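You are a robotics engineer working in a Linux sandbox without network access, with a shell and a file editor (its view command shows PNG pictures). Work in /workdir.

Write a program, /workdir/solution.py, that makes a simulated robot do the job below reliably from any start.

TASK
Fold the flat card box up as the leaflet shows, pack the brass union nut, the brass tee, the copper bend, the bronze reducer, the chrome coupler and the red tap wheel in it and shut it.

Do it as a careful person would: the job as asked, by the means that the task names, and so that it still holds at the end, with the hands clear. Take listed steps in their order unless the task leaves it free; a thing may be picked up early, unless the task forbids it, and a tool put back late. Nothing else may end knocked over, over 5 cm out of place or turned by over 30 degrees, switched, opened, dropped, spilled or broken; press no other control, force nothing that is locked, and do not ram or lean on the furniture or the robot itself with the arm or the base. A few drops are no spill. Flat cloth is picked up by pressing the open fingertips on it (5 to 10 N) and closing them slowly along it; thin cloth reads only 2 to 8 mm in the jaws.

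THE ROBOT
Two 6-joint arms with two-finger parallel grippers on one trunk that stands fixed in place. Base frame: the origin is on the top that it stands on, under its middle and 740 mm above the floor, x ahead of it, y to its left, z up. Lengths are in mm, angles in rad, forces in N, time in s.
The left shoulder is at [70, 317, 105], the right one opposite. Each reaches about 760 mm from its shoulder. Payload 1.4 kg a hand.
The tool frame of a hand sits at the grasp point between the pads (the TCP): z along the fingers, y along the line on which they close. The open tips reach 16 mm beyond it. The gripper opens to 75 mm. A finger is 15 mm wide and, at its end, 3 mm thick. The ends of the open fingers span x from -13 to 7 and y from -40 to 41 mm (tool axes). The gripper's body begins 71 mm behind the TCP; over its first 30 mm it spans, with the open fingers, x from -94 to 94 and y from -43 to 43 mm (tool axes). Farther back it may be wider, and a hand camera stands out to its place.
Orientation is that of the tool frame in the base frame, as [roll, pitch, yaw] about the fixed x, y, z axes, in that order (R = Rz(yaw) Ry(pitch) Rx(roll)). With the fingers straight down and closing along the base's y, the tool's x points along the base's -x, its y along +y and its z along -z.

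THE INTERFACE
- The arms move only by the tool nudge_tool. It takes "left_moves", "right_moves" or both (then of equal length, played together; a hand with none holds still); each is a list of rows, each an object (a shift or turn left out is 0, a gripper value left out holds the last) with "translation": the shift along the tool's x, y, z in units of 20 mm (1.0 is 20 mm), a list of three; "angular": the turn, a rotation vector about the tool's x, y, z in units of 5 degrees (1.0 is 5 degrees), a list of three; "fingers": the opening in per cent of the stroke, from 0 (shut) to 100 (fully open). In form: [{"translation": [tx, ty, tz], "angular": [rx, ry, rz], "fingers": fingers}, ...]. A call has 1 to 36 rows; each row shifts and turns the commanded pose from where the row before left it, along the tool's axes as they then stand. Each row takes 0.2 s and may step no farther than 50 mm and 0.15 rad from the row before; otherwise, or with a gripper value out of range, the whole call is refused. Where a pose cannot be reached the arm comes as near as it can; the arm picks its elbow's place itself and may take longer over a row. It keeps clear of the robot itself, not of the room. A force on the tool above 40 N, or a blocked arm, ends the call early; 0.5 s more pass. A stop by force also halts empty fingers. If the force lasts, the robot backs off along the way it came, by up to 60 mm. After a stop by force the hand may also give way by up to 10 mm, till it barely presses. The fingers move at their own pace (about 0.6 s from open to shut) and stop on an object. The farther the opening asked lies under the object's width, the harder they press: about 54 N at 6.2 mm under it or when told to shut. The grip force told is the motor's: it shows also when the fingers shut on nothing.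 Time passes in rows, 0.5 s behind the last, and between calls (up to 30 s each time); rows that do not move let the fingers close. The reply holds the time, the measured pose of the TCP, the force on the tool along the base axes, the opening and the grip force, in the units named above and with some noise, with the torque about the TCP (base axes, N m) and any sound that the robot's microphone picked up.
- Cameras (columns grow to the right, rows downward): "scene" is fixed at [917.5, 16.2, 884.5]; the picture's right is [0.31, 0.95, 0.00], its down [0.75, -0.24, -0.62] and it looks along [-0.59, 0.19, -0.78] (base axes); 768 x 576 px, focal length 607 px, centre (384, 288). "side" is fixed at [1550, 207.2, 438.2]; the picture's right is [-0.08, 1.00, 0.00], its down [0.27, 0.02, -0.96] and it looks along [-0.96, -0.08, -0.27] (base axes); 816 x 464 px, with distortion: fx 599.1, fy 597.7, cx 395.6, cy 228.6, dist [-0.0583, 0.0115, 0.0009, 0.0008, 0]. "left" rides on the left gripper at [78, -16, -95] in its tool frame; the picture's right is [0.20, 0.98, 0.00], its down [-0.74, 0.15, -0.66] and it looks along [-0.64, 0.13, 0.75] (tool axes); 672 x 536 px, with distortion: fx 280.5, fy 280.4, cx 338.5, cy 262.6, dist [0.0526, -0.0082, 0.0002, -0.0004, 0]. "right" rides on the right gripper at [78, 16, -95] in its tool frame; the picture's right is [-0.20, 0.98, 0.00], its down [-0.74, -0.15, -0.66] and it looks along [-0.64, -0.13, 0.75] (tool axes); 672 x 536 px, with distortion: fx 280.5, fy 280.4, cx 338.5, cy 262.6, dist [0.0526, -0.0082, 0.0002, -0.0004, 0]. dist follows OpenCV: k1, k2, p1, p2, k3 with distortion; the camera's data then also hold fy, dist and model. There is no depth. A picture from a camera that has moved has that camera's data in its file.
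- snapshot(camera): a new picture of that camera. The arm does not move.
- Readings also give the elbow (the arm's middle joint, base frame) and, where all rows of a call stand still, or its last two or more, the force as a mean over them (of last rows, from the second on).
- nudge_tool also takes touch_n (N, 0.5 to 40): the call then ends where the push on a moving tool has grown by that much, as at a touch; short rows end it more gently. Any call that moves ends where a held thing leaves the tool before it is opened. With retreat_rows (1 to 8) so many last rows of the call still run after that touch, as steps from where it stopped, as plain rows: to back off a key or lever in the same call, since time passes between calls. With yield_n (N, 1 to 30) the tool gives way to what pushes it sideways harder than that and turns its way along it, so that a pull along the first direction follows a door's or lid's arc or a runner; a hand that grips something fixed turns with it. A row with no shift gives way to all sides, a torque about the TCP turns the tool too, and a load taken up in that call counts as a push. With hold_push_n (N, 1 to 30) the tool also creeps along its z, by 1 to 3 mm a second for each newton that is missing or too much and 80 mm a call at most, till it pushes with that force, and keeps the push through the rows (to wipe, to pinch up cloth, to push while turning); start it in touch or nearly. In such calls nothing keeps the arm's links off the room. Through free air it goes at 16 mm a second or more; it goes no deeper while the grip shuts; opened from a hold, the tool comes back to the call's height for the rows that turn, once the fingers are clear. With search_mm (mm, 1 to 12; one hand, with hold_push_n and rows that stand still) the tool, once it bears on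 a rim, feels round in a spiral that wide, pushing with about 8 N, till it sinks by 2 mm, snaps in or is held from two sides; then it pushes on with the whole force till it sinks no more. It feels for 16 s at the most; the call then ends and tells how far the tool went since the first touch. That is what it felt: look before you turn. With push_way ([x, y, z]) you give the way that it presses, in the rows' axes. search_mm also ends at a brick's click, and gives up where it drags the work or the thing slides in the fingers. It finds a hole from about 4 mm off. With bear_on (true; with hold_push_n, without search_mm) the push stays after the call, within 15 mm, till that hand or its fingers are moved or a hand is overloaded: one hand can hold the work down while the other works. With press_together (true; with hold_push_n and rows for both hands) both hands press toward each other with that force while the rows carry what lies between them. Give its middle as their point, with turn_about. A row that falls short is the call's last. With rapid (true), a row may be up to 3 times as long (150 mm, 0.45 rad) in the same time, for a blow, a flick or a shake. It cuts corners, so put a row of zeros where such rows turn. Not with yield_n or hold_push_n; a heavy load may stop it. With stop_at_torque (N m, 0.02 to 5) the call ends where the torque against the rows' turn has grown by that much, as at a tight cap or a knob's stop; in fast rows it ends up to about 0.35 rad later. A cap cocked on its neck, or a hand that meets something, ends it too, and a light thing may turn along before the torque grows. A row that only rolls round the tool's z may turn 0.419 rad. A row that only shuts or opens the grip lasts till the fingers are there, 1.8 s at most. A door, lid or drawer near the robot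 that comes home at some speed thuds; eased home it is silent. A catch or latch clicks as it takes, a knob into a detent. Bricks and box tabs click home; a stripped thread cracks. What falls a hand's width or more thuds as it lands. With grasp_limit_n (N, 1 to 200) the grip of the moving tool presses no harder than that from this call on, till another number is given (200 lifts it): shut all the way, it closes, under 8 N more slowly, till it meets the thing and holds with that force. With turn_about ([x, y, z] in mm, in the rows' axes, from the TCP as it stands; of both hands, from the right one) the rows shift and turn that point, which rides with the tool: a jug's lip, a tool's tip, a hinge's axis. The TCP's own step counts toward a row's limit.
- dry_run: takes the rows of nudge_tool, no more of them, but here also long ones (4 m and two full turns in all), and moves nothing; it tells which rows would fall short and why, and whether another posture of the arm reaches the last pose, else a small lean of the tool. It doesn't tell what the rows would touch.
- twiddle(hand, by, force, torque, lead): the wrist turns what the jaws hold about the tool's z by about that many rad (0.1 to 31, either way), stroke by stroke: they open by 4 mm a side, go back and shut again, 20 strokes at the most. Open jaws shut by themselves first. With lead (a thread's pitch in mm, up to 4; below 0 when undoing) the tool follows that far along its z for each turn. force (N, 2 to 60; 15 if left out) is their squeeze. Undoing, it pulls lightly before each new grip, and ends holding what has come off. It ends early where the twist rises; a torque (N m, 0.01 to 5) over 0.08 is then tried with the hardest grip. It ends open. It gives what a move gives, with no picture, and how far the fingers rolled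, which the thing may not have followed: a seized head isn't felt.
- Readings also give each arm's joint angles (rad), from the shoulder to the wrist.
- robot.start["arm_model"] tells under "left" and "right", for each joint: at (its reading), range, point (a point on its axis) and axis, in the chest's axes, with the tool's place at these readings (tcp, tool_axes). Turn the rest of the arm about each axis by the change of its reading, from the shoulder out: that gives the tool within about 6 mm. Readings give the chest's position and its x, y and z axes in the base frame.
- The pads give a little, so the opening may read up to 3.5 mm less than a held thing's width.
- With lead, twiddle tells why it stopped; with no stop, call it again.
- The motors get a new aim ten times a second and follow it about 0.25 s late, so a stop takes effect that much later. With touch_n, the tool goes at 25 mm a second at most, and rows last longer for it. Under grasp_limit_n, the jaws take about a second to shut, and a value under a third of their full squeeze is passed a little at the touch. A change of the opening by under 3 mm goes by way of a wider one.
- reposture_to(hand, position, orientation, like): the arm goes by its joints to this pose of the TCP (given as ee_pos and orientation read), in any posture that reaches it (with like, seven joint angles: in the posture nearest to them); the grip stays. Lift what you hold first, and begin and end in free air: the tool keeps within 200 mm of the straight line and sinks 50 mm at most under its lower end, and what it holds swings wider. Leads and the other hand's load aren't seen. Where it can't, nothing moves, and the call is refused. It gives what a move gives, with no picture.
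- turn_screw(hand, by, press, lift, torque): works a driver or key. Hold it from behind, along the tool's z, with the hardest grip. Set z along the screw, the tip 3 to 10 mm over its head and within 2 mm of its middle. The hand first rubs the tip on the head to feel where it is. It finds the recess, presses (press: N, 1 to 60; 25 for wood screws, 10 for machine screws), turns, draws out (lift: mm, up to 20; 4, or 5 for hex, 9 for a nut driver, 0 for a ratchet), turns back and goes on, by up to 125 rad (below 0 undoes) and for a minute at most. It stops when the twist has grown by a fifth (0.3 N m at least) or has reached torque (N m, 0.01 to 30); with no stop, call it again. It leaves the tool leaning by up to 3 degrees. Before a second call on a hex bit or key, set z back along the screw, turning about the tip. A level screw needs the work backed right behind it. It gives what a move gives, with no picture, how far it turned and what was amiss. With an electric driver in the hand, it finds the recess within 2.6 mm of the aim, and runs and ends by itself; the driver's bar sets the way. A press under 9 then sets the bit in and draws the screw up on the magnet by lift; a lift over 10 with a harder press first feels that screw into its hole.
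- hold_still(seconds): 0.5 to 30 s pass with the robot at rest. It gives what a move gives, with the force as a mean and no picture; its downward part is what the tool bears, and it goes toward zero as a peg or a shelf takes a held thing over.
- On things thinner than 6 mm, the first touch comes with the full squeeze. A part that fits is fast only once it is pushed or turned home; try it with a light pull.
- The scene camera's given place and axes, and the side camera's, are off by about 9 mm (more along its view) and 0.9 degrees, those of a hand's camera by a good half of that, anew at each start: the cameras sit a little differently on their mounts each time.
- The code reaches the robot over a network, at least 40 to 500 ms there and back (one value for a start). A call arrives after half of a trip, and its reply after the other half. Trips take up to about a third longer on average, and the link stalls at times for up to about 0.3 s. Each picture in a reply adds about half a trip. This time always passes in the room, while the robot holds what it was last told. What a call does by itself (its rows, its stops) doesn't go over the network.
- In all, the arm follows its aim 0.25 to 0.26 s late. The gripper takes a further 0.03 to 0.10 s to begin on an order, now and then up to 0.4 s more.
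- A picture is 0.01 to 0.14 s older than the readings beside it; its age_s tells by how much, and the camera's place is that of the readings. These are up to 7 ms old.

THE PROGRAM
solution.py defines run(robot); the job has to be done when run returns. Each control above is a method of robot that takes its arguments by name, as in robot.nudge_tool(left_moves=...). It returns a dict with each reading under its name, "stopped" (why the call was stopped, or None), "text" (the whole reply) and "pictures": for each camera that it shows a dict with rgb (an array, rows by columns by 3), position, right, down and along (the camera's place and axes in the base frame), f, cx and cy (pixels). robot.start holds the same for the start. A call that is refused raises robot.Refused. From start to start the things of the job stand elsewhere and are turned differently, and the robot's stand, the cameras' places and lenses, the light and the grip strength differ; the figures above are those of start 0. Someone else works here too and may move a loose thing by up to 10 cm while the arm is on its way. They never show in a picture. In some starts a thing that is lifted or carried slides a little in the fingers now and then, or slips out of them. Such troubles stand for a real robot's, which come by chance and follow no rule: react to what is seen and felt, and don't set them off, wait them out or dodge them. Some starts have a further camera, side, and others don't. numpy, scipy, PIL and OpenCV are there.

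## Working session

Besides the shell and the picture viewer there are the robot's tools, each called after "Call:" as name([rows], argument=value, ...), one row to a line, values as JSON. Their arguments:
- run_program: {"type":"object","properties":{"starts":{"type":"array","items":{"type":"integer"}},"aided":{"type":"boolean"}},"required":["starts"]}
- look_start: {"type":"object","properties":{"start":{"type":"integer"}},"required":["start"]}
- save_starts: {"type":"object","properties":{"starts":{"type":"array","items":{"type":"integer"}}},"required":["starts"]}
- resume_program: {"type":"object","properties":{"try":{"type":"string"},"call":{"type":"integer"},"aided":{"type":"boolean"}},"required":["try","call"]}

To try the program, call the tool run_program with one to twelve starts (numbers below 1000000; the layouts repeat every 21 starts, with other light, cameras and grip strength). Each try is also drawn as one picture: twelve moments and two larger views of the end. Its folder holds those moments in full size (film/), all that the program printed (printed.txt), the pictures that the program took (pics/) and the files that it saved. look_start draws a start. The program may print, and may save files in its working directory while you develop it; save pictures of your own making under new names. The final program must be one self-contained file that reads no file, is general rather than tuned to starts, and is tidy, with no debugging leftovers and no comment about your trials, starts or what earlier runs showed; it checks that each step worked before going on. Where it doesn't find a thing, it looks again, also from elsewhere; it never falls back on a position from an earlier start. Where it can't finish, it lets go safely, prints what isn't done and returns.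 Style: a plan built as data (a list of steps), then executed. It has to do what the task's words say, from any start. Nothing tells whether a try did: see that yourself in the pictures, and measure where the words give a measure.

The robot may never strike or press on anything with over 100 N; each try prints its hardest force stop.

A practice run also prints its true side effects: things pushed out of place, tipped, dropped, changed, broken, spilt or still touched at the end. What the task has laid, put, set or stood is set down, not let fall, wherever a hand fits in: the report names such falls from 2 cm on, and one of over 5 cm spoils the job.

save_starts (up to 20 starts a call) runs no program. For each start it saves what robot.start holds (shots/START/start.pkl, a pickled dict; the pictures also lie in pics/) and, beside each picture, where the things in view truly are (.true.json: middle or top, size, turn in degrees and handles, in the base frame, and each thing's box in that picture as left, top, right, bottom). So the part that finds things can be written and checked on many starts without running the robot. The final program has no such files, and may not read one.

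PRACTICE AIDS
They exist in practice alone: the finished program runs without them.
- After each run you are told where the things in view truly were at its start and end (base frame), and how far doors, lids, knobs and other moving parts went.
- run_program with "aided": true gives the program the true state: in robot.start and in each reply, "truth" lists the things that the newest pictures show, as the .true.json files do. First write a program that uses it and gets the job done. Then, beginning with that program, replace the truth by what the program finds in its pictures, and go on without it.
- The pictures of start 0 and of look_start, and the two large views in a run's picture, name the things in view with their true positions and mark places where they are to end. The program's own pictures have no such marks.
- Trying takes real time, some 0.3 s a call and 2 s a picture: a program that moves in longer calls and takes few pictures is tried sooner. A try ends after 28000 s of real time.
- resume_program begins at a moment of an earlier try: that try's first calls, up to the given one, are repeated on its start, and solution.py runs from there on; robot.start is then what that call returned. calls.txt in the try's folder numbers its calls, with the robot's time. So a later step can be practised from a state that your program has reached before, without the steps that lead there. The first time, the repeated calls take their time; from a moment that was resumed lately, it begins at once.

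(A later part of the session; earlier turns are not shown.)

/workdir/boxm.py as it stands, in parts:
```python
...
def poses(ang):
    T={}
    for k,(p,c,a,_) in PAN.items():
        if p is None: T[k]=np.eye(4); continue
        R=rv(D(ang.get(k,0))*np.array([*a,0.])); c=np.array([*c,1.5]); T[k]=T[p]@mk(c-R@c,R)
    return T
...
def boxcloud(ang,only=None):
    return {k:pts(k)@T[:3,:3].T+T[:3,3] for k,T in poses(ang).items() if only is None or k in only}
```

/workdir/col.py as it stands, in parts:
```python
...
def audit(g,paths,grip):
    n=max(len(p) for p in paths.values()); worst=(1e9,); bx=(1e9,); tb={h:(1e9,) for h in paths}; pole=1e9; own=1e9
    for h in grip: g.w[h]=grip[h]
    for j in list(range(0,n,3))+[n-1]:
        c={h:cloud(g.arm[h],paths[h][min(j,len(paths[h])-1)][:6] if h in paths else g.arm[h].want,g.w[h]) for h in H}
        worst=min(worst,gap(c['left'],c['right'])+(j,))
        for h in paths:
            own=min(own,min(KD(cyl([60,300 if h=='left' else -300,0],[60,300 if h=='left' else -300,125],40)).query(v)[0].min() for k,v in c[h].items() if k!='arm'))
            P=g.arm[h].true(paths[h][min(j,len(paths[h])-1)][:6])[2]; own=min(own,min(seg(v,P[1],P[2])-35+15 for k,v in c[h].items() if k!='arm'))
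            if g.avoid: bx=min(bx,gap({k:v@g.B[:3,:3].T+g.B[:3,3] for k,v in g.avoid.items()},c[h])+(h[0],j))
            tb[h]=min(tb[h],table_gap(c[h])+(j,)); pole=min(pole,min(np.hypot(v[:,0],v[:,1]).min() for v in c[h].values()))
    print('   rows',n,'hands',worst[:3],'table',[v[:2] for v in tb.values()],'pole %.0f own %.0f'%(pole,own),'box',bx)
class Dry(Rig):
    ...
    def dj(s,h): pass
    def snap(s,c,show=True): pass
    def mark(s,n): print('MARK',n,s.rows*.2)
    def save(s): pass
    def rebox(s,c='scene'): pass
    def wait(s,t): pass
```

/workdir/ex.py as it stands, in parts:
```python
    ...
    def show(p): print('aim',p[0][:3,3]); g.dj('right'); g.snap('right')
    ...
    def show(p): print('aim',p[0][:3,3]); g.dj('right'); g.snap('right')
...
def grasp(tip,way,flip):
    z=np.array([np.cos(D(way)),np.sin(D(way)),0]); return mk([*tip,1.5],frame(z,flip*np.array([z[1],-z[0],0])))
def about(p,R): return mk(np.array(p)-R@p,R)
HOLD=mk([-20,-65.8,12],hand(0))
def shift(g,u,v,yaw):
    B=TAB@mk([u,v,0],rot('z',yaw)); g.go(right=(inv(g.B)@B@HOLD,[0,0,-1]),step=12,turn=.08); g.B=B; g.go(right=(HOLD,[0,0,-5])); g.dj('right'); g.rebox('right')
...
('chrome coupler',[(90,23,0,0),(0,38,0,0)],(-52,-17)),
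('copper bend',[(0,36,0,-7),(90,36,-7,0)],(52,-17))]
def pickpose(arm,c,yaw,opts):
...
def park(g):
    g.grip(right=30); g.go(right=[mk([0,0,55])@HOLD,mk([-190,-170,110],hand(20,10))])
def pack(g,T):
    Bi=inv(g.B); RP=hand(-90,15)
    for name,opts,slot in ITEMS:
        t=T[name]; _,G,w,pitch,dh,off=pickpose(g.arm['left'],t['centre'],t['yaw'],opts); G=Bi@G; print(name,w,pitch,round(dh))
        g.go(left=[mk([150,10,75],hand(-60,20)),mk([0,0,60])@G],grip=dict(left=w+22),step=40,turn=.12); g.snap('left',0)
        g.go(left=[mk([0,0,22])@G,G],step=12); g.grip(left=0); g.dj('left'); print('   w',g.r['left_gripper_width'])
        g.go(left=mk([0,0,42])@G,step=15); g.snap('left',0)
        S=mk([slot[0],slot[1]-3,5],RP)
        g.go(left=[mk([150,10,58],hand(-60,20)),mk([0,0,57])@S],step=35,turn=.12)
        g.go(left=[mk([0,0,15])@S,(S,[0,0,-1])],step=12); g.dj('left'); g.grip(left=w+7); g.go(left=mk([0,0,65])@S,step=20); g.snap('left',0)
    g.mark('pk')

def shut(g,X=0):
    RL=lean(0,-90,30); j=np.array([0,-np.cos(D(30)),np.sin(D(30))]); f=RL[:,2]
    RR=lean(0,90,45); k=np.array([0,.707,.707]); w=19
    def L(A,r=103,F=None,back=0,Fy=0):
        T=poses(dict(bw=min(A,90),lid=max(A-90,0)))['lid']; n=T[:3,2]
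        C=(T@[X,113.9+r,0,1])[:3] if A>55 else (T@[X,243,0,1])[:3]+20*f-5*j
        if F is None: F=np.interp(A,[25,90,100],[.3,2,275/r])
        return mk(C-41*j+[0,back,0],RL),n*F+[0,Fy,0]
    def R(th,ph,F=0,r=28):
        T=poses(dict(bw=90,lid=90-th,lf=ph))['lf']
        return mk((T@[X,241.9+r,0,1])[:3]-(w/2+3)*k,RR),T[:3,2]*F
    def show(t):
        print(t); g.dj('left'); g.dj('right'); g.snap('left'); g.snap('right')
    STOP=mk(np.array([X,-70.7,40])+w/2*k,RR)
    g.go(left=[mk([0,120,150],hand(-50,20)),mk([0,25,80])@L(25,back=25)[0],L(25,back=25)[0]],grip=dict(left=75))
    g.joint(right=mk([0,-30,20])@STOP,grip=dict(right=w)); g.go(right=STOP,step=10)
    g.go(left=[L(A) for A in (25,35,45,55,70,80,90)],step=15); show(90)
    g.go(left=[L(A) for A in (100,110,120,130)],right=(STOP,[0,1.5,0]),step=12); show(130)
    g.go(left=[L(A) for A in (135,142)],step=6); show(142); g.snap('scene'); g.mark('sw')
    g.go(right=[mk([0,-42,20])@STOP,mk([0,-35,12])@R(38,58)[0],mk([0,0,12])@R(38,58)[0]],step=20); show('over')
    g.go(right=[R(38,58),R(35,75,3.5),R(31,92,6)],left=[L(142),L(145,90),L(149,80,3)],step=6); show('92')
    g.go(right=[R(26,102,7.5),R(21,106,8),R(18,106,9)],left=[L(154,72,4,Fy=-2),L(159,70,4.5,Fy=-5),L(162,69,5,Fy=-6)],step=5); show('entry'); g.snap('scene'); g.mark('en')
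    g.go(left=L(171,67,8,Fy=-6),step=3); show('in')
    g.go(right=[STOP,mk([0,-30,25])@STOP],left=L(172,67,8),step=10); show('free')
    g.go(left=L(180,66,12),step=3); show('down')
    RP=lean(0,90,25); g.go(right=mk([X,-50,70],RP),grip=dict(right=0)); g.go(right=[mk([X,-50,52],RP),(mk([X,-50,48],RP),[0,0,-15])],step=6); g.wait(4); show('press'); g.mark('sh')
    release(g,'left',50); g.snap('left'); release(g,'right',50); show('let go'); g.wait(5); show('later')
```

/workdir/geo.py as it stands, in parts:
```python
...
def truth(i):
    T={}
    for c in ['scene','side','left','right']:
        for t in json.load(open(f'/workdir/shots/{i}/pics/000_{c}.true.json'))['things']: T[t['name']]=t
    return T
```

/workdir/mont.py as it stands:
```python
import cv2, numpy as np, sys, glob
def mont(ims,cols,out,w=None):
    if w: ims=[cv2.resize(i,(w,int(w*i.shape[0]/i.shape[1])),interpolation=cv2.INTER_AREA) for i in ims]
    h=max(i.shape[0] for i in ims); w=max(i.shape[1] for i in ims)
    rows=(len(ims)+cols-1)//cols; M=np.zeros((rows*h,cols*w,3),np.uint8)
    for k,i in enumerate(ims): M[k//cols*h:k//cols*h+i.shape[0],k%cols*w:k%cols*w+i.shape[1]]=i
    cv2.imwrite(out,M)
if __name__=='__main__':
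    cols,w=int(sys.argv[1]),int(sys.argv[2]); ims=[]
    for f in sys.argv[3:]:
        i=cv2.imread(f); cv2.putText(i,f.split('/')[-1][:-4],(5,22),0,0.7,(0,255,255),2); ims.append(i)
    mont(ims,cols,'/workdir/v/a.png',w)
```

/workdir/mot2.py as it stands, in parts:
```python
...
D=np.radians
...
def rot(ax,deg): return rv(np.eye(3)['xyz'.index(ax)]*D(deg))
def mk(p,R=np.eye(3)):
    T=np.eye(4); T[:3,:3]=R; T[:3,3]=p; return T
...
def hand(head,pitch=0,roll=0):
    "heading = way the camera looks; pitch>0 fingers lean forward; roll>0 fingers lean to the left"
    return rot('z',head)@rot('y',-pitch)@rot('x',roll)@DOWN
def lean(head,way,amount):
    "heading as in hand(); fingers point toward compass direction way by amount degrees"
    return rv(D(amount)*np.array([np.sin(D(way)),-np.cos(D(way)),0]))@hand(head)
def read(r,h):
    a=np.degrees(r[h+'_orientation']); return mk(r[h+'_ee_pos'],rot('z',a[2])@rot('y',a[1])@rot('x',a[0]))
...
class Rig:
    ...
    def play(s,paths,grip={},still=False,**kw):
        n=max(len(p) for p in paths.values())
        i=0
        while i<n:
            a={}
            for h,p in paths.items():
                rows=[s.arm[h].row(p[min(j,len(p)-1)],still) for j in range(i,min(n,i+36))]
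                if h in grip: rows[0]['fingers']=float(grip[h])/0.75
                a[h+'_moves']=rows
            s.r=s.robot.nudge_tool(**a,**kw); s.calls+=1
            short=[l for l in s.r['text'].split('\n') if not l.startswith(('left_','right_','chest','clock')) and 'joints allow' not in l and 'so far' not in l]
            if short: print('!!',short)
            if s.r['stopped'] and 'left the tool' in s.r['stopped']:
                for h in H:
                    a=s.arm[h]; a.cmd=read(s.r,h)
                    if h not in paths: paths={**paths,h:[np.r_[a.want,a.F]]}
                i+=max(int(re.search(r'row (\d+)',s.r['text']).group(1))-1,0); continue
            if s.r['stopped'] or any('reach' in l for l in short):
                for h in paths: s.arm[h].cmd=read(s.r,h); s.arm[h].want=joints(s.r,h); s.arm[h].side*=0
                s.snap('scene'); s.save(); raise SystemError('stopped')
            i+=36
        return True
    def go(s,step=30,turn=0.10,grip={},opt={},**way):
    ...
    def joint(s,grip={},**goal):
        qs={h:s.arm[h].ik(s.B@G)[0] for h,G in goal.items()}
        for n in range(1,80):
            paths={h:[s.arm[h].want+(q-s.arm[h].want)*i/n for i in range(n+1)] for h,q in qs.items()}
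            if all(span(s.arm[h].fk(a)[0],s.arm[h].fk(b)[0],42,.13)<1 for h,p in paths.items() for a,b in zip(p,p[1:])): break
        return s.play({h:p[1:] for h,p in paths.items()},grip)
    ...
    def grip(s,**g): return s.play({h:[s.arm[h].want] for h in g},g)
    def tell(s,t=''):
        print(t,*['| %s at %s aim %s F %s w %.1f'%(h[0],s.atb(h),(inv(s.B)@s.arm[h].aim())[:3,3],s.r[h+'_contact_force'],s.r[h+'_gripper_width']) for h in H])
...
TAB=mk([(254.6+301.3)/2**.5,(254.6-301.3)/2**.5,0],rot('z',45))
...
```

```bash
cd /workdir; head -32 runs/039_start0/printed.txt
```

```text
    l 300 32 2 12.0 0 wt=82 iw=98 bw=25
   table frame [-19.8 111.8] -33.0
90
   l Fj [ 0.4 -0.6 -0.1] told [ 2.1 -3.5  1.5] at [ -0.2 100.2 129.8]
   r Fj [-0.1  1.4 -2.3] told [-1.1  0.7 -1.1] at [ -3.7 -63.4  44.2]
    lidabs 93    bw 87    l 300 31 2 12.0 0 wt=82 iw=98 lid=7 lf=58 rlw=82 llw=81
    lidabs 93    bw 87    r 300 31 2 12.0 0 wt=82 iw=98 lid=7 lf=58 rlw=82 llw=81
130
   l Fj [-0.4 -1.6 -3. ] told [ 0.3 -1.8 -1.1] at [  0.7  34.5 104.3]
   r Fj [-0.3  1.6 -1.4] told [ 0.2  1.6 -1.1] at [ -4.2 -61.7  44. ]
    lidabs 131    bw 91    l 300 31 2 12.0 0 wt=82 lid=40 iw=98 lf=58 bw=91 rlw=82 llw=81
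    lidabs 131    bw 91    r 300 31 2 12.0 0 wt=82 lid=40 iw=98 lf=58 bw=91 rlw=82 llw=81
142
   l Fj [ -0.6  -7.5 -11.5] told [-1.5 -7.  -9. ] at [  0.2  23.7 101.5]
   r Fj [-0.2  1.8 -1. ] told [1.3 3.9 0.2] at [ -4.1 -62.8  42.9]
    lidabs 136    bw 94    l 300 31 5 12.0 3 wt=82 lid=43 iw=98 lf=58 bw=91 rlw=80 llw=79
    lidabs 136    bw 94    r 300 31 5 12.0 3 wt=82 lid=43 iw=98 lf=58 bw=91 rlw=80 llw=79
    lidabs 136    bw 93    s 300 30 5 12.0 3 wt=82 lid=42 iw=98 lf=58 bw=91 rlw=79 llw=79
MARK sw call 304 t 516.1
over
   l Fj [-0.3 -4.2 -7.9] told [-1.2 -5.3 -7.1] at [ 0.1 19.4 97.8]
   r Fj [ 0.1  3.  -2.5] told [-2.   2.2  0.2] at [ -2.5 -71.7 116.4]
    lidabs 134    bw 92    l 302 20 2 12.0 0 lid=42 lf=63 wt=81 bw=91 rlw=79 iw=98 llw=78
    lidabs 134    bw 92    r 302 20 2 12.0 0 lid=42 lf=63 wt=81 bw=91 rlw=78 iw=98 llw=78
92
   l Fj [ 0.7  0.2 -7.1] told [ 0.1 -2.  -9.1] at [ 2.4 17.1 92.7]
   r Fj [-0.1  1.9 -1.2] told [ 0.7  0.8 -1.3] at [ -4.  -57.1  73.9]
    lidabs 134    bw 92    l 303 18 2 12.0 0 lid=43 wt=81 lf=60 iw=98 bw=91 rlw=78
    lidabs 134    bw 92    r 303 18 2 12.0 0 lid=43 wt=81 lf=60 iw=98 bw=91 rlw=78
entry
   l Fj [  0.7  -7.6 -14.8] told [  0.5  -8.5 -14.7] at [ 2.4  6.  88.5]
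   r Fj [-0.1  3.3 -1.1] told [-0.5  1.9 -1.3] at [ -3.7 -47.9  58.6]
```

```bash
cd /workdir; python3 - <<'E'
s=open('mot2.py').read()
s=s.replace("""                if h in grip: rows[0]['fingers']=float(grip[h])/0.75
""","""                if h in grip:
                    w=np.linspace(*grip[h],n+1)[1:] if isinstance(grip[h],tuple) else [grip[h]]*n
                    for j,r in enumerate(rows): r['fingers']=float(w[i+j])/0.75
""")
open('mot2.py','w').write(s)
s=open('col.py').read()
s=s.replace("g.w[h]=grip[h]","g.w[h]=np.mean(grip[h])")
open('col.py','w').write(s)
E
cat >> ex.py <<'E'

def tipback(g,a): g.go(right=(about([0,70.4,0],rot('x',-a))@HOLD,[0,0,-3]),step=12,turn=.08)
def sweep(g,k,d=48,gap=19,ln=20):
    way,head,hinge={'rw':(0,-90,(91.8,185)),'lw':(180,-90,(-91.8,185)),'lf':(90,0,(0,241.9))}[k]
    o=np.array([np.cos(D(way)),np.sin(D(way)),0]); j=o*np.cos(D(ln))+[0,0,np.sin(D(ln))]; R=lean(head,way,ln)
    P=lambda w,z=4.2:mk(np.array([*hinge,z])-d*o+j*w/2,R)
    g.joint(left=P(75,60),grip=dict(left=75)); g.snap('left')
    g.go(left=[P(75,15),P(75),(P(75),[0,0,-15])],step=15); g.dj('left')
    g.go(left=(P(gap),[0,0,-17]),grip=dict(left=(75,gap)),step=3.5); g.wait(1.5); g.dj('left'); g.tell(); g.snap('left')
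    g.go(left=(P(65),[0,0,-10]),grip=dict(left=(gap,65)),step=5); g.go(left=[P(65),P(65,60)]); g.snap('left')
E
cat > t.py <<'E'
from col import *; from ex import *; from geo import truth
g=Dry(TAB@mk([-10.6,57.3,0],rot('z',-32))); g.tell=lambda:0
g.joint(left=poses({'bw':22,'lf':60})['lf']@grasp((45,257),-68,1)@mk([0,0,-55]),right=HOLD,grip=dict(left=30))
g.go(left=mk([60,280,190],hand(-70,30)))
tipback(g,25)
T=about([0,70.4,0],rot('x',-25))
g.avoid={k:v@T[:3,:3].T+T[:3,3] for k,v in boxcloud(dict(rs=89,ls=89,rfe=90,lfe=90,rbe=98,lbe=98,fw=90,wt=85,iw=95,bw=25,rw=81,lw=81,lf=58)).items() if k not in('lid','rw','lw')}
sweep(g,'rw');sweep(g,'lw');sweep(g,'lf')
E
python3 t.py | cut -c1-170
cat > solution.py <<'E'
import sys; sys.path.insert(0,'/workdir')
from ex import *
from geo import truth
def run(robot):
    g=Rig(robot,('037_start0','lf'))
    g.go(left=mk([60,280,190],hand(-70,30)))
    tipback(g,25); g.snap('left'); sweep(g,'rw'); sweep(g,'lw'); g.mark('ws')
    g.snap('scene'); g.save()
E
```

```text
   rows 9 hands (219, 'body', 'arm') table [(98, 'arm'), (12, 'f1')] pole 243 own 110 box (1000000000.0,)
   rows 13 hands (220, 'body', 'arm') table [(98, 'arm')] pole 259 own 119 box (1000000000.0,)
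ik short by 0.1, tilt 7
   rows 7 hands (151, 'body', 'arm') table [(17, 'f1')] pole 212 own 167 box (1000000000.0,)
   rows 6 hands (3, 'arm', 'arm') table [(59, 'f2')] pole 248 own 186 box (74, 'lf', 'f2', 'l', 3)
   rows 9 hands (2, 'arm', 'arm') table [(3, 'f2')] pole 247 own 189 box (44, 'bw', 'f2', 'l', 3)
   rows 9 hands (3, 'arm', 'arm') table [(-2, 'f2')] pole 241 own 164 box (40, 'rbe', 'f1', 'l', 8)
   rows 7 hands (3, 'arm', 'arm') table [(0, 'f2')] pole 242 own 167 box (40, 'rbe', 'f1', 'l', 0)
   rows 6 hands (2, 'arm', 'arm') table [(7, 'f2')] pole 246 own 185 box (43, 'rbe', 'f2', 'l', 0)
   rows 6 hands (2, 'arm', 'arm') table [(54, 'f2')] pole 236 own 116 box (74, 'lf', 'f2', 'l', 0)
   rows 9 hands (5, 'arm', 'arm') table [(3, 'f1')] pole 236 own 117 box (44, 'bw', 'f1', 'l', 3)
   rows 9 hands (10, 'arm', 'arm') table [(-2, 'f1')] pole 240 own 122 box (40, 'lbe', 'f2', 'l', 8)
   rows 7 hands (9, 'arm', 'arm') table [(0, 'f1')] pole 241 own 123 box (40, 'lbe', 'f2', 'l', 0)
   rows 6 hands (3, 'arm', 'arm') table [(7, 'f1')] pole 241 own 119 box (43, 'lbe', 'f1', 'l', 0)
   rows 14 hands (3, 'arm', 'arm') table [(59, 'f1')] pole 242 own 91 box (47, 'lf', 'f1', 'l', 6)
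   rows 9 hands (34, 'arm', 'arm') table [(3, 'f2')] pole 253 own 148 box (1, 'lf', 'f1', 'l', 3)
   rows 9 hands (11, 'arm', 'arm') table [(-2, 'f2')] pole 246 own 157 box (5, 'lf', 'f1', 'l', 0)
   rows 7 hands (14, 'arm', 'arm') table [(0, 'f2')] pole 246 own 158 box (7, 'lf', 'f1', 'l', 6)
   rows 6 hands (29, 'arm', 'arm') table [(7, 'f2')] pole 251 own 148 box (7, 'lf', 'f1', 'l', 0)
```

```bash
cd /workdir; sed -i 's/g.joint(left=P(75,60),grip=dict(left=75)); g.snap/g.joint(left=P(75,105),grip=dict(left=75)); g.snap/; s/g.go(left=\[P(65),P(65,60)\])/g.go(left=[P(65),P(65,90)])/' ex.py
sed -i 's/^tipback(g,25)//; s/rot(.x.,-25)/rot("x",0)/' t.py; python3 t.py | cut -c1-170
sed -i 's/tipback(g,25); //' solution.py
```

```text
   rows 9 hands (219, 'body', 'arm') table [(98, 'arm'), (12, 'f1')] pole 243 own 110 box (1000000000.0,)
   rows 13 hands (220, 'body', 'arm') table [(98, 'arm')] pole 259 own 119 box (1000000000.0,)
   rows 6 hands (98, 'body', 'arm') table [(103, 'arm')] pole 248 own 185 box (15, 'lf', 'f2', 'l', 3)
   rows 12 hands (85, 'arm', 'arm') table [(3, 'f2')] pole 247 own 189 box (13, 'lf', 'cam', 'l', 6)
   rows 9 hands (86, 'arm', 'arm') table [(-2, 'f2')] pole 241 own 164 box (4, 'lf', 'cam', 'l', 8)
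   rows 7 hands (87, 'arm', 'arm') table [(0, 'f2')] pole 242 own 167 box (5, 'lf', 'cam', 'l', 0)
   rows 7 hands (87, 'arm', 'arm') table [(7, 'f2')] pole 246 own 185 box (12, 'lf', 'cam', 'l', 0)
   rows 5 hands (98, 'body', 'arm') table [(89, 'f2')] pole 231 own 115 box (39, 'lf', 'f2', 'l', 0)
   rows 12 hands (96, 'arm', 'arm') table [(3, 'f1')] pole 232 own 115 box (19, 'lf', 'cam', 'l', 6)
   rows 9 hands (89, 'arm', 'arm') table [(-2, 'f1')] pole 240 own 122 box (11, 'lf', 'cam', 'l', 8)
   rows 7 hands (90, 'arm', 'arm') table [(0, 'f1')] pole 241 own 123 box (12, 'lf', 'cam', 'l', 0)
ik short by 0.1, tilt 4
   rows 7 hands (94, 'arm', 'arm') table [(7, 'f1')] pole 241 own 117 box (19, 'lf', 'cam', 'l', 0)
   rows 14 hands (113, 'arm', 'arm') table [(92, 'f1')] pole 242 own 88 box (1, 'lf', 'f1', 'l', 6)
   rows 12 hands (111, 'arm', 'arm') table [(3, 'f2')] pole 246 own 143 box (1, 'lf', 'body', 'l', 6)
   rows 9 hands (84, 'arm', 'arm') table [(-2, 'f2')] pole 246 own 157 box (0, 'lf', 'f1', 'l', 0)
   rows 7 hands (87, 'arm', 'arm') table [(0, 'f2')] pole 246 own 158 box (0, 'lf', 'f1', 'l', 3)
ik short by 0.1, tilt 2
   rows 7 hands (106, 'arm', 'arm') table [(7, 'f2')] pole 248 own 144 box (1, 'lf', 'body', 'l', 0)
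```

Call:
resume_program(try="037_start0", call=214, aided=true)

```text
start 0: the program ran to its end; ended at 407 s after 21 calls; force stops 0; side effects: carton front is still touched; carton inner is still touched; picture: runs/040_start0/film.png
truly, at the start (base frame, mm): flat card box middle [255.0, 144.0, 2.0], turned 40.0 degrees; brass union nut middle [527.0, 415.0, 12.0], turned -96.0 degrees; flat card box inside top [254.0, 145.0, 3.0], turned 40.0 degrees; brass tee middle [520.0, 353.0, 14.0], turned -96.0 degrees; copper bend middle [514.0, 283.0, 13.0], turned -96.0 degrees; bronze reducer middle [597.0, 408.0, 14.0], turned -96.0 degrees; chrome coupler middle [591.0, 346.0, 14.0], turned -96.0 degrees; red tap wheel middle [585.0, 284.0, 13.0], turned -96.0 degrees; pink t-shirt middle [361.0, 523.0, 35.0], its own corners (two of the hem, then the upper outer ends) [[415.0, 462.0, 2.0], [349.0, 503.0, 1.0], [419.0, 604.0, 1.0], [353.0, 428.0, 3.0]], the middle of its top edge [334.0, 625.0, 2.0], 17% lying open; flat card box right lid wing middle [223.0, 353.0, 2.0], turned to 0.0 degrees (shut 90.0, open 0.0); flat card box lid flap middle [89.0, 344.0, 2.0], turned to 0.0 degrees (shut 90.0, open 0.0); flat card box lid middle [141.0, 281.0, 2.0], turned to -0.0 degrees (shut 90.0, open 0.0); flat card box right back ear middle [289.0, 290.0, 2.0], turned to 0.0 degrees (shut 90.0, open 0.0); flat card box inner wall middle [346.0, 34.0, 2.0], turned to 0.0 degrees (shut 90.0, open 0.0); flat card box back wall middle [197.0, 214.0, 2.0], turned to -0.0 degrees (shut 90.0, open 0.0); flat card box left front ear middle [224.0, -5.0, 2.0], turned to -0.0 degrees (shut 90.0, open 0.0)
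truly, at the end (base frame, mm): flat card box middle [346.0, 0.0, 2.0], turned 13.0 degrees; brass union nut middle [527.0, 415.0, 12.0], turned -96.0 degrees; flat card box inside top [345.0, 1.0, 3.0], turned 13.0 degrees; brass tee middle [520.0, 353.0, 14.0], turned -96.0 degrees; copper bend middle [514.0, 283.0, 13.0], turned -96.0 degrees; bronze reducer middle [597.0, 408.0, 14.0], turned -96.0 degrees; chrome coupler middle [591.0, 346.0, 14.0], turned -96.0 degrees; red tap wheel middle [585.0, 284.0, 13.0], turned -96.0 degrees; flat card box inner wall middle [359.0, -61.0, 25.0], turned to 98.2 degrees (shut 90.0, open 0.0); flat card box front wall middle [361.0, -68.0, 24.0], turned to 90.0 degrees (shut 90.0, open 0.0); flat card box wall top middle [360.0, -64.0, 47.0], turned to 82.4 degrees (shut 90.0, open 0.0); flat card box left front ear middle [294.0, -80.0, 25.0], turned to 89.6 degrees (shut 90.0, open 0.0); flat card box left lid wing middle [217.0, 155.0, 27.0], turned to 90.7 degrees (shut 90.0, open 0.0); flat card box left side middle [251.0, -22.0, 24.0], turned to 88.9 degrees (shut 90.0, open 0.0); flat card box lid middle [307.0, 173.0, 10.0], turned to -0.3 degrees (shut 90.0, open 0.0); flat card box lid flap middle [291.0, 244.0, 32.0], turned to 57.9 degrees (shut 90.0, open 0.0)
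truly, parts that move: flat card box right lid wing turns from 90 (shut) to 0 (open) degrees: 0 at the start, 0 to 164.6 on the way, 94.4 at the end; flat card box lid flap turns from 90 (shut) to 0 (open) degrees: 0 at the start, 0 to 57.9 on the way, 57.9 at the end; flat card box lid turns from 90 (shut) to 0 (open) degrees: -0 at the start, -0.3 to -0 on the way, -0.3 at the end; flat card box right back ear turns from 90 (shut) to 0 (open) degrees: 0 at the start, 0 to 0 on the way, 0 at the end; flat card box inner wall turns from 90 (shut) to 0 (open) degrees: 0 at the start, 0 to 98.2 on the way, 98.2 at the end; flat card box back wall turns from 90 (shut) to 0 (open) degrees: -0 at the start, -0 to -0 on the way, -0 at the end; flat card box left front ear turns from 90 (shut) to 0 (open) degrees: -0 at the start, -0 to 89.6 on the way, 89.6 at the end; flat card box front wall turns from 90 (shut) to 0 (open) degrees: 89.9 at the start, 89.9 to 90 on the way, 90 at the end
    l 346 0 2 13.0 0 iw=98 wt=82 lf=58
    lidabs 25    l 346 0 2 13.0 0 iw=98 wt=82 rlw=82 lf=58
   l Fj [  1.6   0.4 -17.1] told [ -1.9  -1.7 -16.5] at [ 73.4 186.2  14.1]
   l Fj [ -2.3  -0.9 -12. ] told [ -4.   -0.2 -14.1] at [ 55.1 186.6   5.4]
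 | l at [ 55.1 186.6   5.4] aim [ 52.7 185.    7.4] F [3.8, 1.1, 14.1] w 18.6 | r at [-23.1 -63.5   9.9] aim [-22.  -61.5  12. ] F [-0.8, -0.4, 3.0] w 8.7
    lidabs 180    bw 1    l 346 0 2 13.0 0 iw=98 rlw=165 wt=82 lf=58
    lidabs 5    bw 6    l 346 0 2 13.0 0 iw=98 wt=82 rlw=94
    lidabs 5    l 346 0 2 13.0 0 iw=98 wt=82 llw=81
   l Fj [ -1.1   0.6 -18.2] told [  2.3  -1.  -16.5] at [-79.2 186.   15.2]
   l Fj [  1.8   0.1 -15. ] told [  3.9  -0.5 -15.2] at [-59.8 184.    6.2]
 | l at [-59.8 184.    6.2] aim [-52.8 185.    7.4] F [-3.9, -0.4, 15.2] w 19.4 | r at [-23.4 -64.1   9.9] aim [-22.  -61.5  12. ] F [-1.1, -0.9, 2.9] w 8.7
    lidabs 0    bw 1    l 346 0 2 13.0 0 llw=157 iw=98 wt=82 lf=58
ik short by 0.1, tilt 4
    lidabs 5    bw 4    l 346 0 2 13.0 0 iw=98 wt=82 llw=91 lf=58
MARK ws call 234 t 406.2
    lidabs 5    bw 4    s 346 0 2 13.0 0 iw=98 wt=82 llw=91 lf=58
```

```bash
cd /workdir; python3 - <<'E'
s=open('ex.py').read()
s=s.replace("[(0,36,0,-7),(90,36,-7,0)]","[(0,36,0,-2),(90,36,-2,0)]").replace("grip=dict(left=w+22)","grip=dict(left=w+14)")
s=s.replace("""    g.go(left=[mk([0,120,150],hand(-50,20)),mk([0,25,80])@L(25,back=25)[0],L(25,back=25)[0]],grip=dict(left=75))
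""","""    def W(A,back=0):
        R=lean(0,-90,np.interp(A,[0,25],[52,45])); E=(poses(dict(bw=A))['lid']@[X,243,0,1])[:3]+np.interp(A,[0,25],[0,20])*R[:,2]
        return mk(E+[0,3+back,0 if A else 4],R),np.array([0,-.5,.3])*(back==0)
    g.go(left=[mk([0,120,110],hand(-50,20)),mk([0,0,80])@W(0,35)[0],W(0,35)[0]],grip=dict(left=0))
""")
s=s.replace("""    g.go(left=[L(A) for A in (25,35,45,55,70,80,90)],step=15); show(90)
""","""    g.go(left=[W(0),W(8),W(16),W(25),W(35)],step=10); g.dj('left'); g.snap('left')
    g.go(left=L(45),grip=dict(left=(0,75)),step=8)
    g.go(left=[L(A) for A in (55,70,80,90)],step=15); show(90)
""")
open('ex.py','w').write(s)
E
cat > t.py <<'E'
from col import *; from ex import *; from geo import truth
g=Dry(TAB@mk([-19.1,111.1,0],rot('z',-33))); g.tell=lambda:0
g.joint(left=mk([52,-20,70],hand(-90,15)),right=mk([-190,-170,110],hand(20,10)),grip=dict(left=30))
g.avoid=boxcloud(dict(rs=89,ls=89,rfe=90,lfe=90,rbe=98,lbe=98,fw=90,wt=85,iw=95,bw=5,rw=91,lw=91,lf=58)); del g.avoid['base']
shut(g)
E
python3 t.py | cut -c1-170 | head -9
cat > solution.py <<'E'
import sys; sys.path.insert(0,'/workdir')
from ex import *
from geo import truth
def run(robot):
    g=Rig(robot,('040_start0','ws'))
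    shift(g,-20,118,-32); park(g); g.rebox('right')
    pack(g,truth(0)); g.rebox('left')
    shut(g)
    g.snap('scene'); g.save()
E
```

```text
   rows 18 hands (134, 'body', 'body') table [(69, 'f2'), (85, 'arm')] pole 169 own 62 box (1000000000.0,)
   rows 23 hands (137, 'body', 'f1') table [(1, 'f1')] pole 222 own 49 box (26, 'lf', 'f2', 'l', 21)
   rows 7 hands (370, 'f2', 'f1') table [(58, 'f2')] pole 179 own 79 box (32, 'fw', 'f1', 'r', 6)
   rows 4 hands (337, 'f2', 'f1') table [(38, 'f2')] pole 253 own 158 box (2, 'fw', 'f2', 'r', 3)
   rows 16 hands (255, 'f2', 'f1') table [(1, 'f1')] pole 266 own 44 box (1, 'lf', 'f1', 'l', 6)
   rows 3 hands (250, 'f2', 'f1') table [(71, 'f1')] pole 260 own 64 box (27, 'lf', 'f1', 'l', 2)
   rows 11 hands (164, 'f2', 'f1') table [(79, 'f1')] pole 229 own 72 box (37, 'lf', 'f1', 'l', 0)
90
   rows 8 hands (95, 'f2', 'f1') table [(95, 'f1'), (38, 'f2')] pole 208 own 150 box (2, 'fw', 'f2', 'r', 0)
```

Call:
resume_program(try="040_start0", call=234, aided=true)

```text
start 0: the program ran to its end; ended at 586 s after 122 calls; force stops 0; side effects: carton lid is still touched; carton flap is still touched; picture: runs/041_start0/film.png
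truly, at the start (base frame, mm): flat card box middle [255.0, 144.0, 2.0], turned 40.0 degrees; brass union nut middle [527.0, 415.0, 12.0], turned -96.0 degrees; flat card box inside top [254.0, 145.0, 3.0], turned 40.0 degrees; brass tee middle [520.0, 353.0, 14.0], turned -96.0 degrees; copper bend middle [514.0, 283.0, 13.0], turned -96.0 degrees; bronze reducer middle [597.0, 408.0, 14.0], turned -96.0 degrees; chrome coupler middle [591.0, 346.0, 14.0], turned -96.0 degrees; red tap wheel middle [585.0, 284.0, 13.0], turned -96.0 degrees; pink t-shirt middle [361.0, 523.0, 35.0], its own corners (two of the hem, then the upper outer ends) [[415.0, 462.0, 2.0], [349.0, 503.0, 1.0], [419.0, 604.0, 1.0], [353.0, 428.0, 3.0]], the middle of its top edge [334.0, 625.0, 2.0], 17% lying open; flat card box right lid wing middle [223.0, 353.0, 2.0], turned to 0.0 degrees (shut 90.0, open 0.0); flat card box lid flap middle [89.0, 344.0, 2.0], turned to 0.0 degrees (shut 90.0, open 0.0); flat card box lid middle [141.0, 281.0, 2.0], turned to -0.0 degrees (shut 90.0, open 0.0); flat card box right back ear middle [289.0, 290.0, 2.0], turned to 0.0 degrees (shut 90.0, open 0.0); flat card box inner wall middle [346.0, 34.0, 2.0], turned to 0.0 degrees (shut 90.0, open 0.0); flat card box back wall middle [197.0, 214.0, 2.0], turned to -0.0 degrees (shut 90.0, open 0.0); flat card box left front ear middle [224.0, -5.0, 2.0], turned to -0.0 degrees (shut 90.0, open 0.0)
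truly, at the end (base frame, mm): flat card box middle [302.0, 29.0, 2.0], turned 11.0 degrees; brass union nut middle [344.0, 69.0, 11.0], turned 160.0 degrees; flat card box inside top [301.0, 31.0, 3.0], turned 11.0 degrees; brass tee middle [300.0, 7.0, 13.0], turned -170.0 degrees; copper bend middle [354.0, 15.0, 12.0], turned -171.0 degrees; bronze reducer middle [243.0, 54.0, 13.0], turned 160.0 degrees; chrome coupler middle [250.0, 4.0, 13.0], turned -170.0 degrees; red tap wheel middle [292.0, 60.0, 12.0], turned -170.0 degrees; flat card box lid middle [297.0, 53.0, 85.0], turned to 60.6 degrees (shut 90.0, open 0.0); flat card box lid flap middle [310.0, -14.0, 120.0], turned to 51.5 degrees (shut 90.0, open 0.0); flat card box wall top middle [314.0, -36.0, 47.0], turned to 86.2 degrees (shut 90.0, open 0.0); flat card box back wall middle [288.0, 100.0, 24.0], turned to 81.7 degrees (shut 90.0, open 0.0); flat card box inner wall middle [313.0, -32.0, 25.0], turned to 92.9 degrees (shut 90.0, open 0.0); flat card box front wall middle [314.0, -39.0, 24.0], turned to 89.3 degrees (shut 90.0, open 0.0); flat card box left lid wing middle [209.0, 24.0, 74.0], turned to 90.5 degrees (shut 90.0, open 0.0); flat card box right lid wing middle [388.0, 58.0, 74.0], turned to 94.1 degrees (shut 90.0, open 0.0)
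truly, parts that move: flat card box right lid wing turns from 90 (shut) to 0 (open) degrees: 0 at the start, 0 to 164.6 on the way, 94.1 at the end; flat card box lid flap turns from 90 (shut) to 0 (open) degrees: 0 at the start, 0 to 126.2 on the way, 51.5 at the end; flat card box lid turns from 90 (shut) to 0 (open) degrees: -0 at the start, -0.7 to 81.6 on the way, 60.6 at the end; flat card box right back ear turns from 90 (shut) to 0 (open) degrees: 0 at the start, 0 to 98.1 on the way, 98 at the end; flat card box inner wall turns from 90 (shut) to 0 (open) degrees: 0 at the start, 0 to 98.2 on the way, 92.9 at the end; flat card box back wall turns from 90 (shut) to 0 (open) degrees: -0 at the start, -0 to 91.3 on the way, 81.7 at the end; flat card box left front ear turns from 90 (shut) to 0 (open) degrees: -0 at the start, -0 to 89.6 on the way, 89.6 at the end; flat card box front wall turns from 90 (shut) to 0 (open) degrees: 89.9 at the start, 89.3 to 90 on the way, 89.3 at the end
  l Fj [  1.  -11.  -11.8] told [ -1.4  -9.  -16.6] at [-2.  26.  70.4]
   r Fj [-0.3  4.7 -1.3] told [-2.   3.5 -2. ] at [ -3.6 -51.5  56.5]
    bw 91    l 302 29 1 12.0 0 wt=82 lf=123 lid=65 iw=98 bw=91
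    lidabs 156    bw 91    r 302 29 1 12.0 0 wt=82 lf=124 lid=65 iw=98 bw=91 rlw=94
    lidabs 156    bw 91    s 303 29 1 12.0 0 wt=82 lf=124 lid=65 iw=98 bw=91 rlw=94
MARK en call 333 t 556.4
in
   l Fj [  0.6 -14.5 -18.9] told [  0.6 -12.2 -23.7] at [-1.4 26.2 66.7]
   r Fj [-0.3  4.6 -1.2] told [-0.6  3.6 -0.7] at [ -3.4 -51.4  55.9]
    lidabs 156    bw 91    l 303 28 1 12.0 0 wt=82 lf=126 lid=65 iw=98 bw=91 rlw=94
    lidabs 156    bw 91    r 303 28 1 12.0 0 wt=82 lf=126 lid=65 iw=98 bw=91 rlw=94
free
   l Fj [  0.5  -8.1 -19.3] told [  1.1  -5.7 -24.9] at [-0.7 25.9 65.1]
   r Fj [-0.  -1.5  0.1] told [ 0.1 -0.7  1.1] at [ -0.5 -92.6  75.3]
    lidabs 163    bw 91    l 303 27 1 12.0 0 lid=72 lf=96 wt=82 bw=91 iw=98 rlw=94
    lidabs 163    bw 91    r 303 27 1 12.0 0 lid=72 lf=96 wt=82 bw=91 iw=98 rlw=94
down
   l Fj [  1.   -9.7 -25.3] told [  1.6  -7.4 -32.3] at [-0.9 26.9 62.3]
   r Fj [-0.  -1.5  0.1] told [-0.4 -0.1  0.6] at [ -0.5 -92.6  75.3]
    lidabs 163    bw 91    l 303 26 1 12.0 0 lid=72 lf=96 wt=82 bw=91 iw=98 rlw=94
    lidabs 163    bw 91    r 303 26 1 12.0 0 lid=72 lf=96 wt=82 bw=91 iw=98 rlw=94
press
   l Fj [  0.9  -8.9 -24.8] told [  0.7  -7.2 -34. ] at [-0.8 26.  60.8]
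   r Fj [ -0.5   3.3 -17.6] told [ -0.8   2.3 -18.1] at [ -3.3 -62.7  40.8]
    lidabs 173    bw 91    l 304 25 1 12.0 0 wt=85 lf=110 iw=94 lid=82 bw=91 rlw=94
    lidabs 173    bw 91    r 304 25 1 12.0 0 wt=85 lf=110 iw=94 lid=82 bw=91 rlw=94
MARK sh call 347 t 573.9
    lidabs 167    bw 85    l 304 25 2 12.0 0 wt=86 lf=107 iw=93 lid=81 bw=86 llw=91
let go
   l Fj [0.8 2.3 2.7] told [ 0.7 -3.  -1.4] at [-4.  34.5 81.3]
   r Fj [-0.1  0.5  1.5] told [1.5 3.1 2.7] at [ -4.  -58.   91.5]
    lidabs 142    bw 82    l 301 29 2 11.0 0 lid=61 lf=52 wt=86 bw=82 iw=93 llw=90 rlw=94
    lidabs 142    bw 82    r 301 29 2 11.0 0 lid=61 lf=52 wt=86 bw=82 iw=93 llw=90 rlw=94
later
   l Fj [0.8 2.  2.6] told [-0.3 -3.2  0.6] at [-4.  34.9 81.6]
   r Fj [-0.1  0.8  1.1] told [-0.2  1.2  1. ] at [ -3.9 -58.   92.8]
    lidabs 142    bw 82    l 302 29 2 11.0 0 lid=61 lf=52 wt=86 bw=82 iw=93 llw=90 rlw=94
    lidabs 142    bw 82    r 302 29 2 11.0 0 lid=61 lf=52 wt=86 bw=82 iw=93 llw=90 rlw=94
    lidabs 142    bw 82    s 302 29 2 11.0 0 lid=61 lf=52 wt=86 bw=82 iw=93 llw=90 rlw=94
```

```bash
cd /workdir; sed -n '/MARK pk/,/MARK en/p' runs/041_start0/printed.txt; grep -A2 "copper" runs/041_start0/printed.txt; f=$(ls runs/041_start0/pics/*.png | tail -24); set -- $f; python3 mont.py 3 560 $3 $4 $5 $6 $7 $8 ${11} ${12} ${13} ${16} ${17} ${24}
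```

```text
MARK pk call 306 t 522.5
    l 302 32 2 12.0 0 wt=82 iw=98 bw=6
   table frame [-18.4 110.4] -33.0
   l Fj [-0.3  1.8  3.1] told [ 0.2 -0.8  1.1] at [  0.6 198.9  87.4]
    lidabs 36    bw 34    l 302 29 2 12.0 0 wt=82 lf=58 iw=98 lid=2 rlw=94 llw=91
90
   l Fj [ 0.3 -1.5 -0.9] told [ 1. -2.  1.] at [  0.7 101.3 129.7]
   r Fj [-0.2  1.6 -2.4] told [-0.5  0.6 -0.6] at [ -3.9 -63.7  44.8]
    lidabs 93    bw 84    l 302 29 2 12.0 0 wt=82 lid=8 lf=58 rlw=94 llw=91 bw=85
    lidabs 93    bw 84    r 302 29 2 12.0 0 wt=82 iw=98 lid=8 lf=58 rlw=94 llw=91
130
   l Fj [ 0.  -1.8 -3. ] told [-0.7 -1.4 -2.1] at [ -0.2  33.7 104.9]
   r Fj [-0.2  2.9 -2.2] told [ 0.5  1.8 -1.5] at [ -4.  -63.6  44.2]
    lidabs 130    bw 91    l 302 29 2 12.0 0 wt=82 lid=39 iw=98 lf=58 bw=91 rlw=94 llw=91
    lidabs 130    bw 91    r 302 29 2 12.0 0 wt=82 lid=39 iw=98 lf=58 bw=91 rlw=94 llw=91
142
   l Fj [ 0.  -2.  -4.3] told [-0.3 -0.8 -2.3] at [ 0.2 19.  88.9]
   r Fj [-0.2  2.9 -2.2] told [ 1.5  1.1 -1. ] at [ -4.  -63.6  44.2]
    lidabs 142    bw 91    l 302 29 2 12.0 0 wt=82 lid=51 iw=98 lf=58 bw=91 rlw=94 llw=91
    lidabs 142    bw 91    r 302 29 2 12.0 0 wt=82 lid=51 iw=98 lf=58 bw=91 rlw=94 llw=91
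    lidabs 142    bw 91    s 302 29 2 12.0 0 wt=82 lid=51 iw=98 lf=58 bw=91 rlw=94 llw=91
MARK sw call 323 t 546.5
over
   l Fj [ 0.1 -1.2 -3.1] told [-0.3 -0.3 -1.9] at [-0.4 18.5 88.1]
   r Fj [-0.2  1.  -1.8] told [-0.9 -0.  -0.2] at [ -2.9 -67.5 118.7]
    lidabs 143    bw 91    l 302 29 2 12.0 0 lid=52 lf=58 wt=82 bw=91 rlw=94 llw=91 iw=98
    lidabs 143    bw 91    r 302 29 2 12.0 0 lid=52 lf=58 wt=82 bw=91 rlw=94 llw=91 iw=98
92
   l Fj [1.  0.7 0.4] told [-1.5  1.1 -4.3] at [-1.  31.8 69.7]
   r Fj [-0.3  4.2 -3.4] told [-0.   2.7 -2. ] at [ -3.8 -59.8  76.8]
    bw 84    l 302 29 2 12.0 0 lf=89 lid=67 wt=82 iw=98 bw=85
    bw 84    r 302 29 2 12.0 0 lf=89 lid=67 wt=82 iw=98 bw=85
entry
   l Fj [  1.  -11.  -11.8] told [ -1.4  -9.  -16.6] at [-2.  26.  70.4]
   r Fj [-0.3  4.7 -1.3] told [-2.   3.5 -2. ] at [ -3.6 -51.5  56.5]
    bw 91    l 302 29 1 12.0 0 wt=82 lf=123 lid=65 iw=98 bw=91
    lidabs 156    bw 91    r 302 29 1 12.0 0 wt=82 lf=124 lid=65 iw=98 bw=91 rlw=94
    lidabs 156    bw 91    s 303 29 1 12.0 0 wt=82 lf=124 lid=65 iw=98 bw=91 rlw=94
MARK en call 333 t 556.4
copper bend 36 15 -4
   l Fj [ 0.6  0.  -2.4] told [-2.1  1.7 -3.9] at [255.4 200.9   3.8]
   w 33.8
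```

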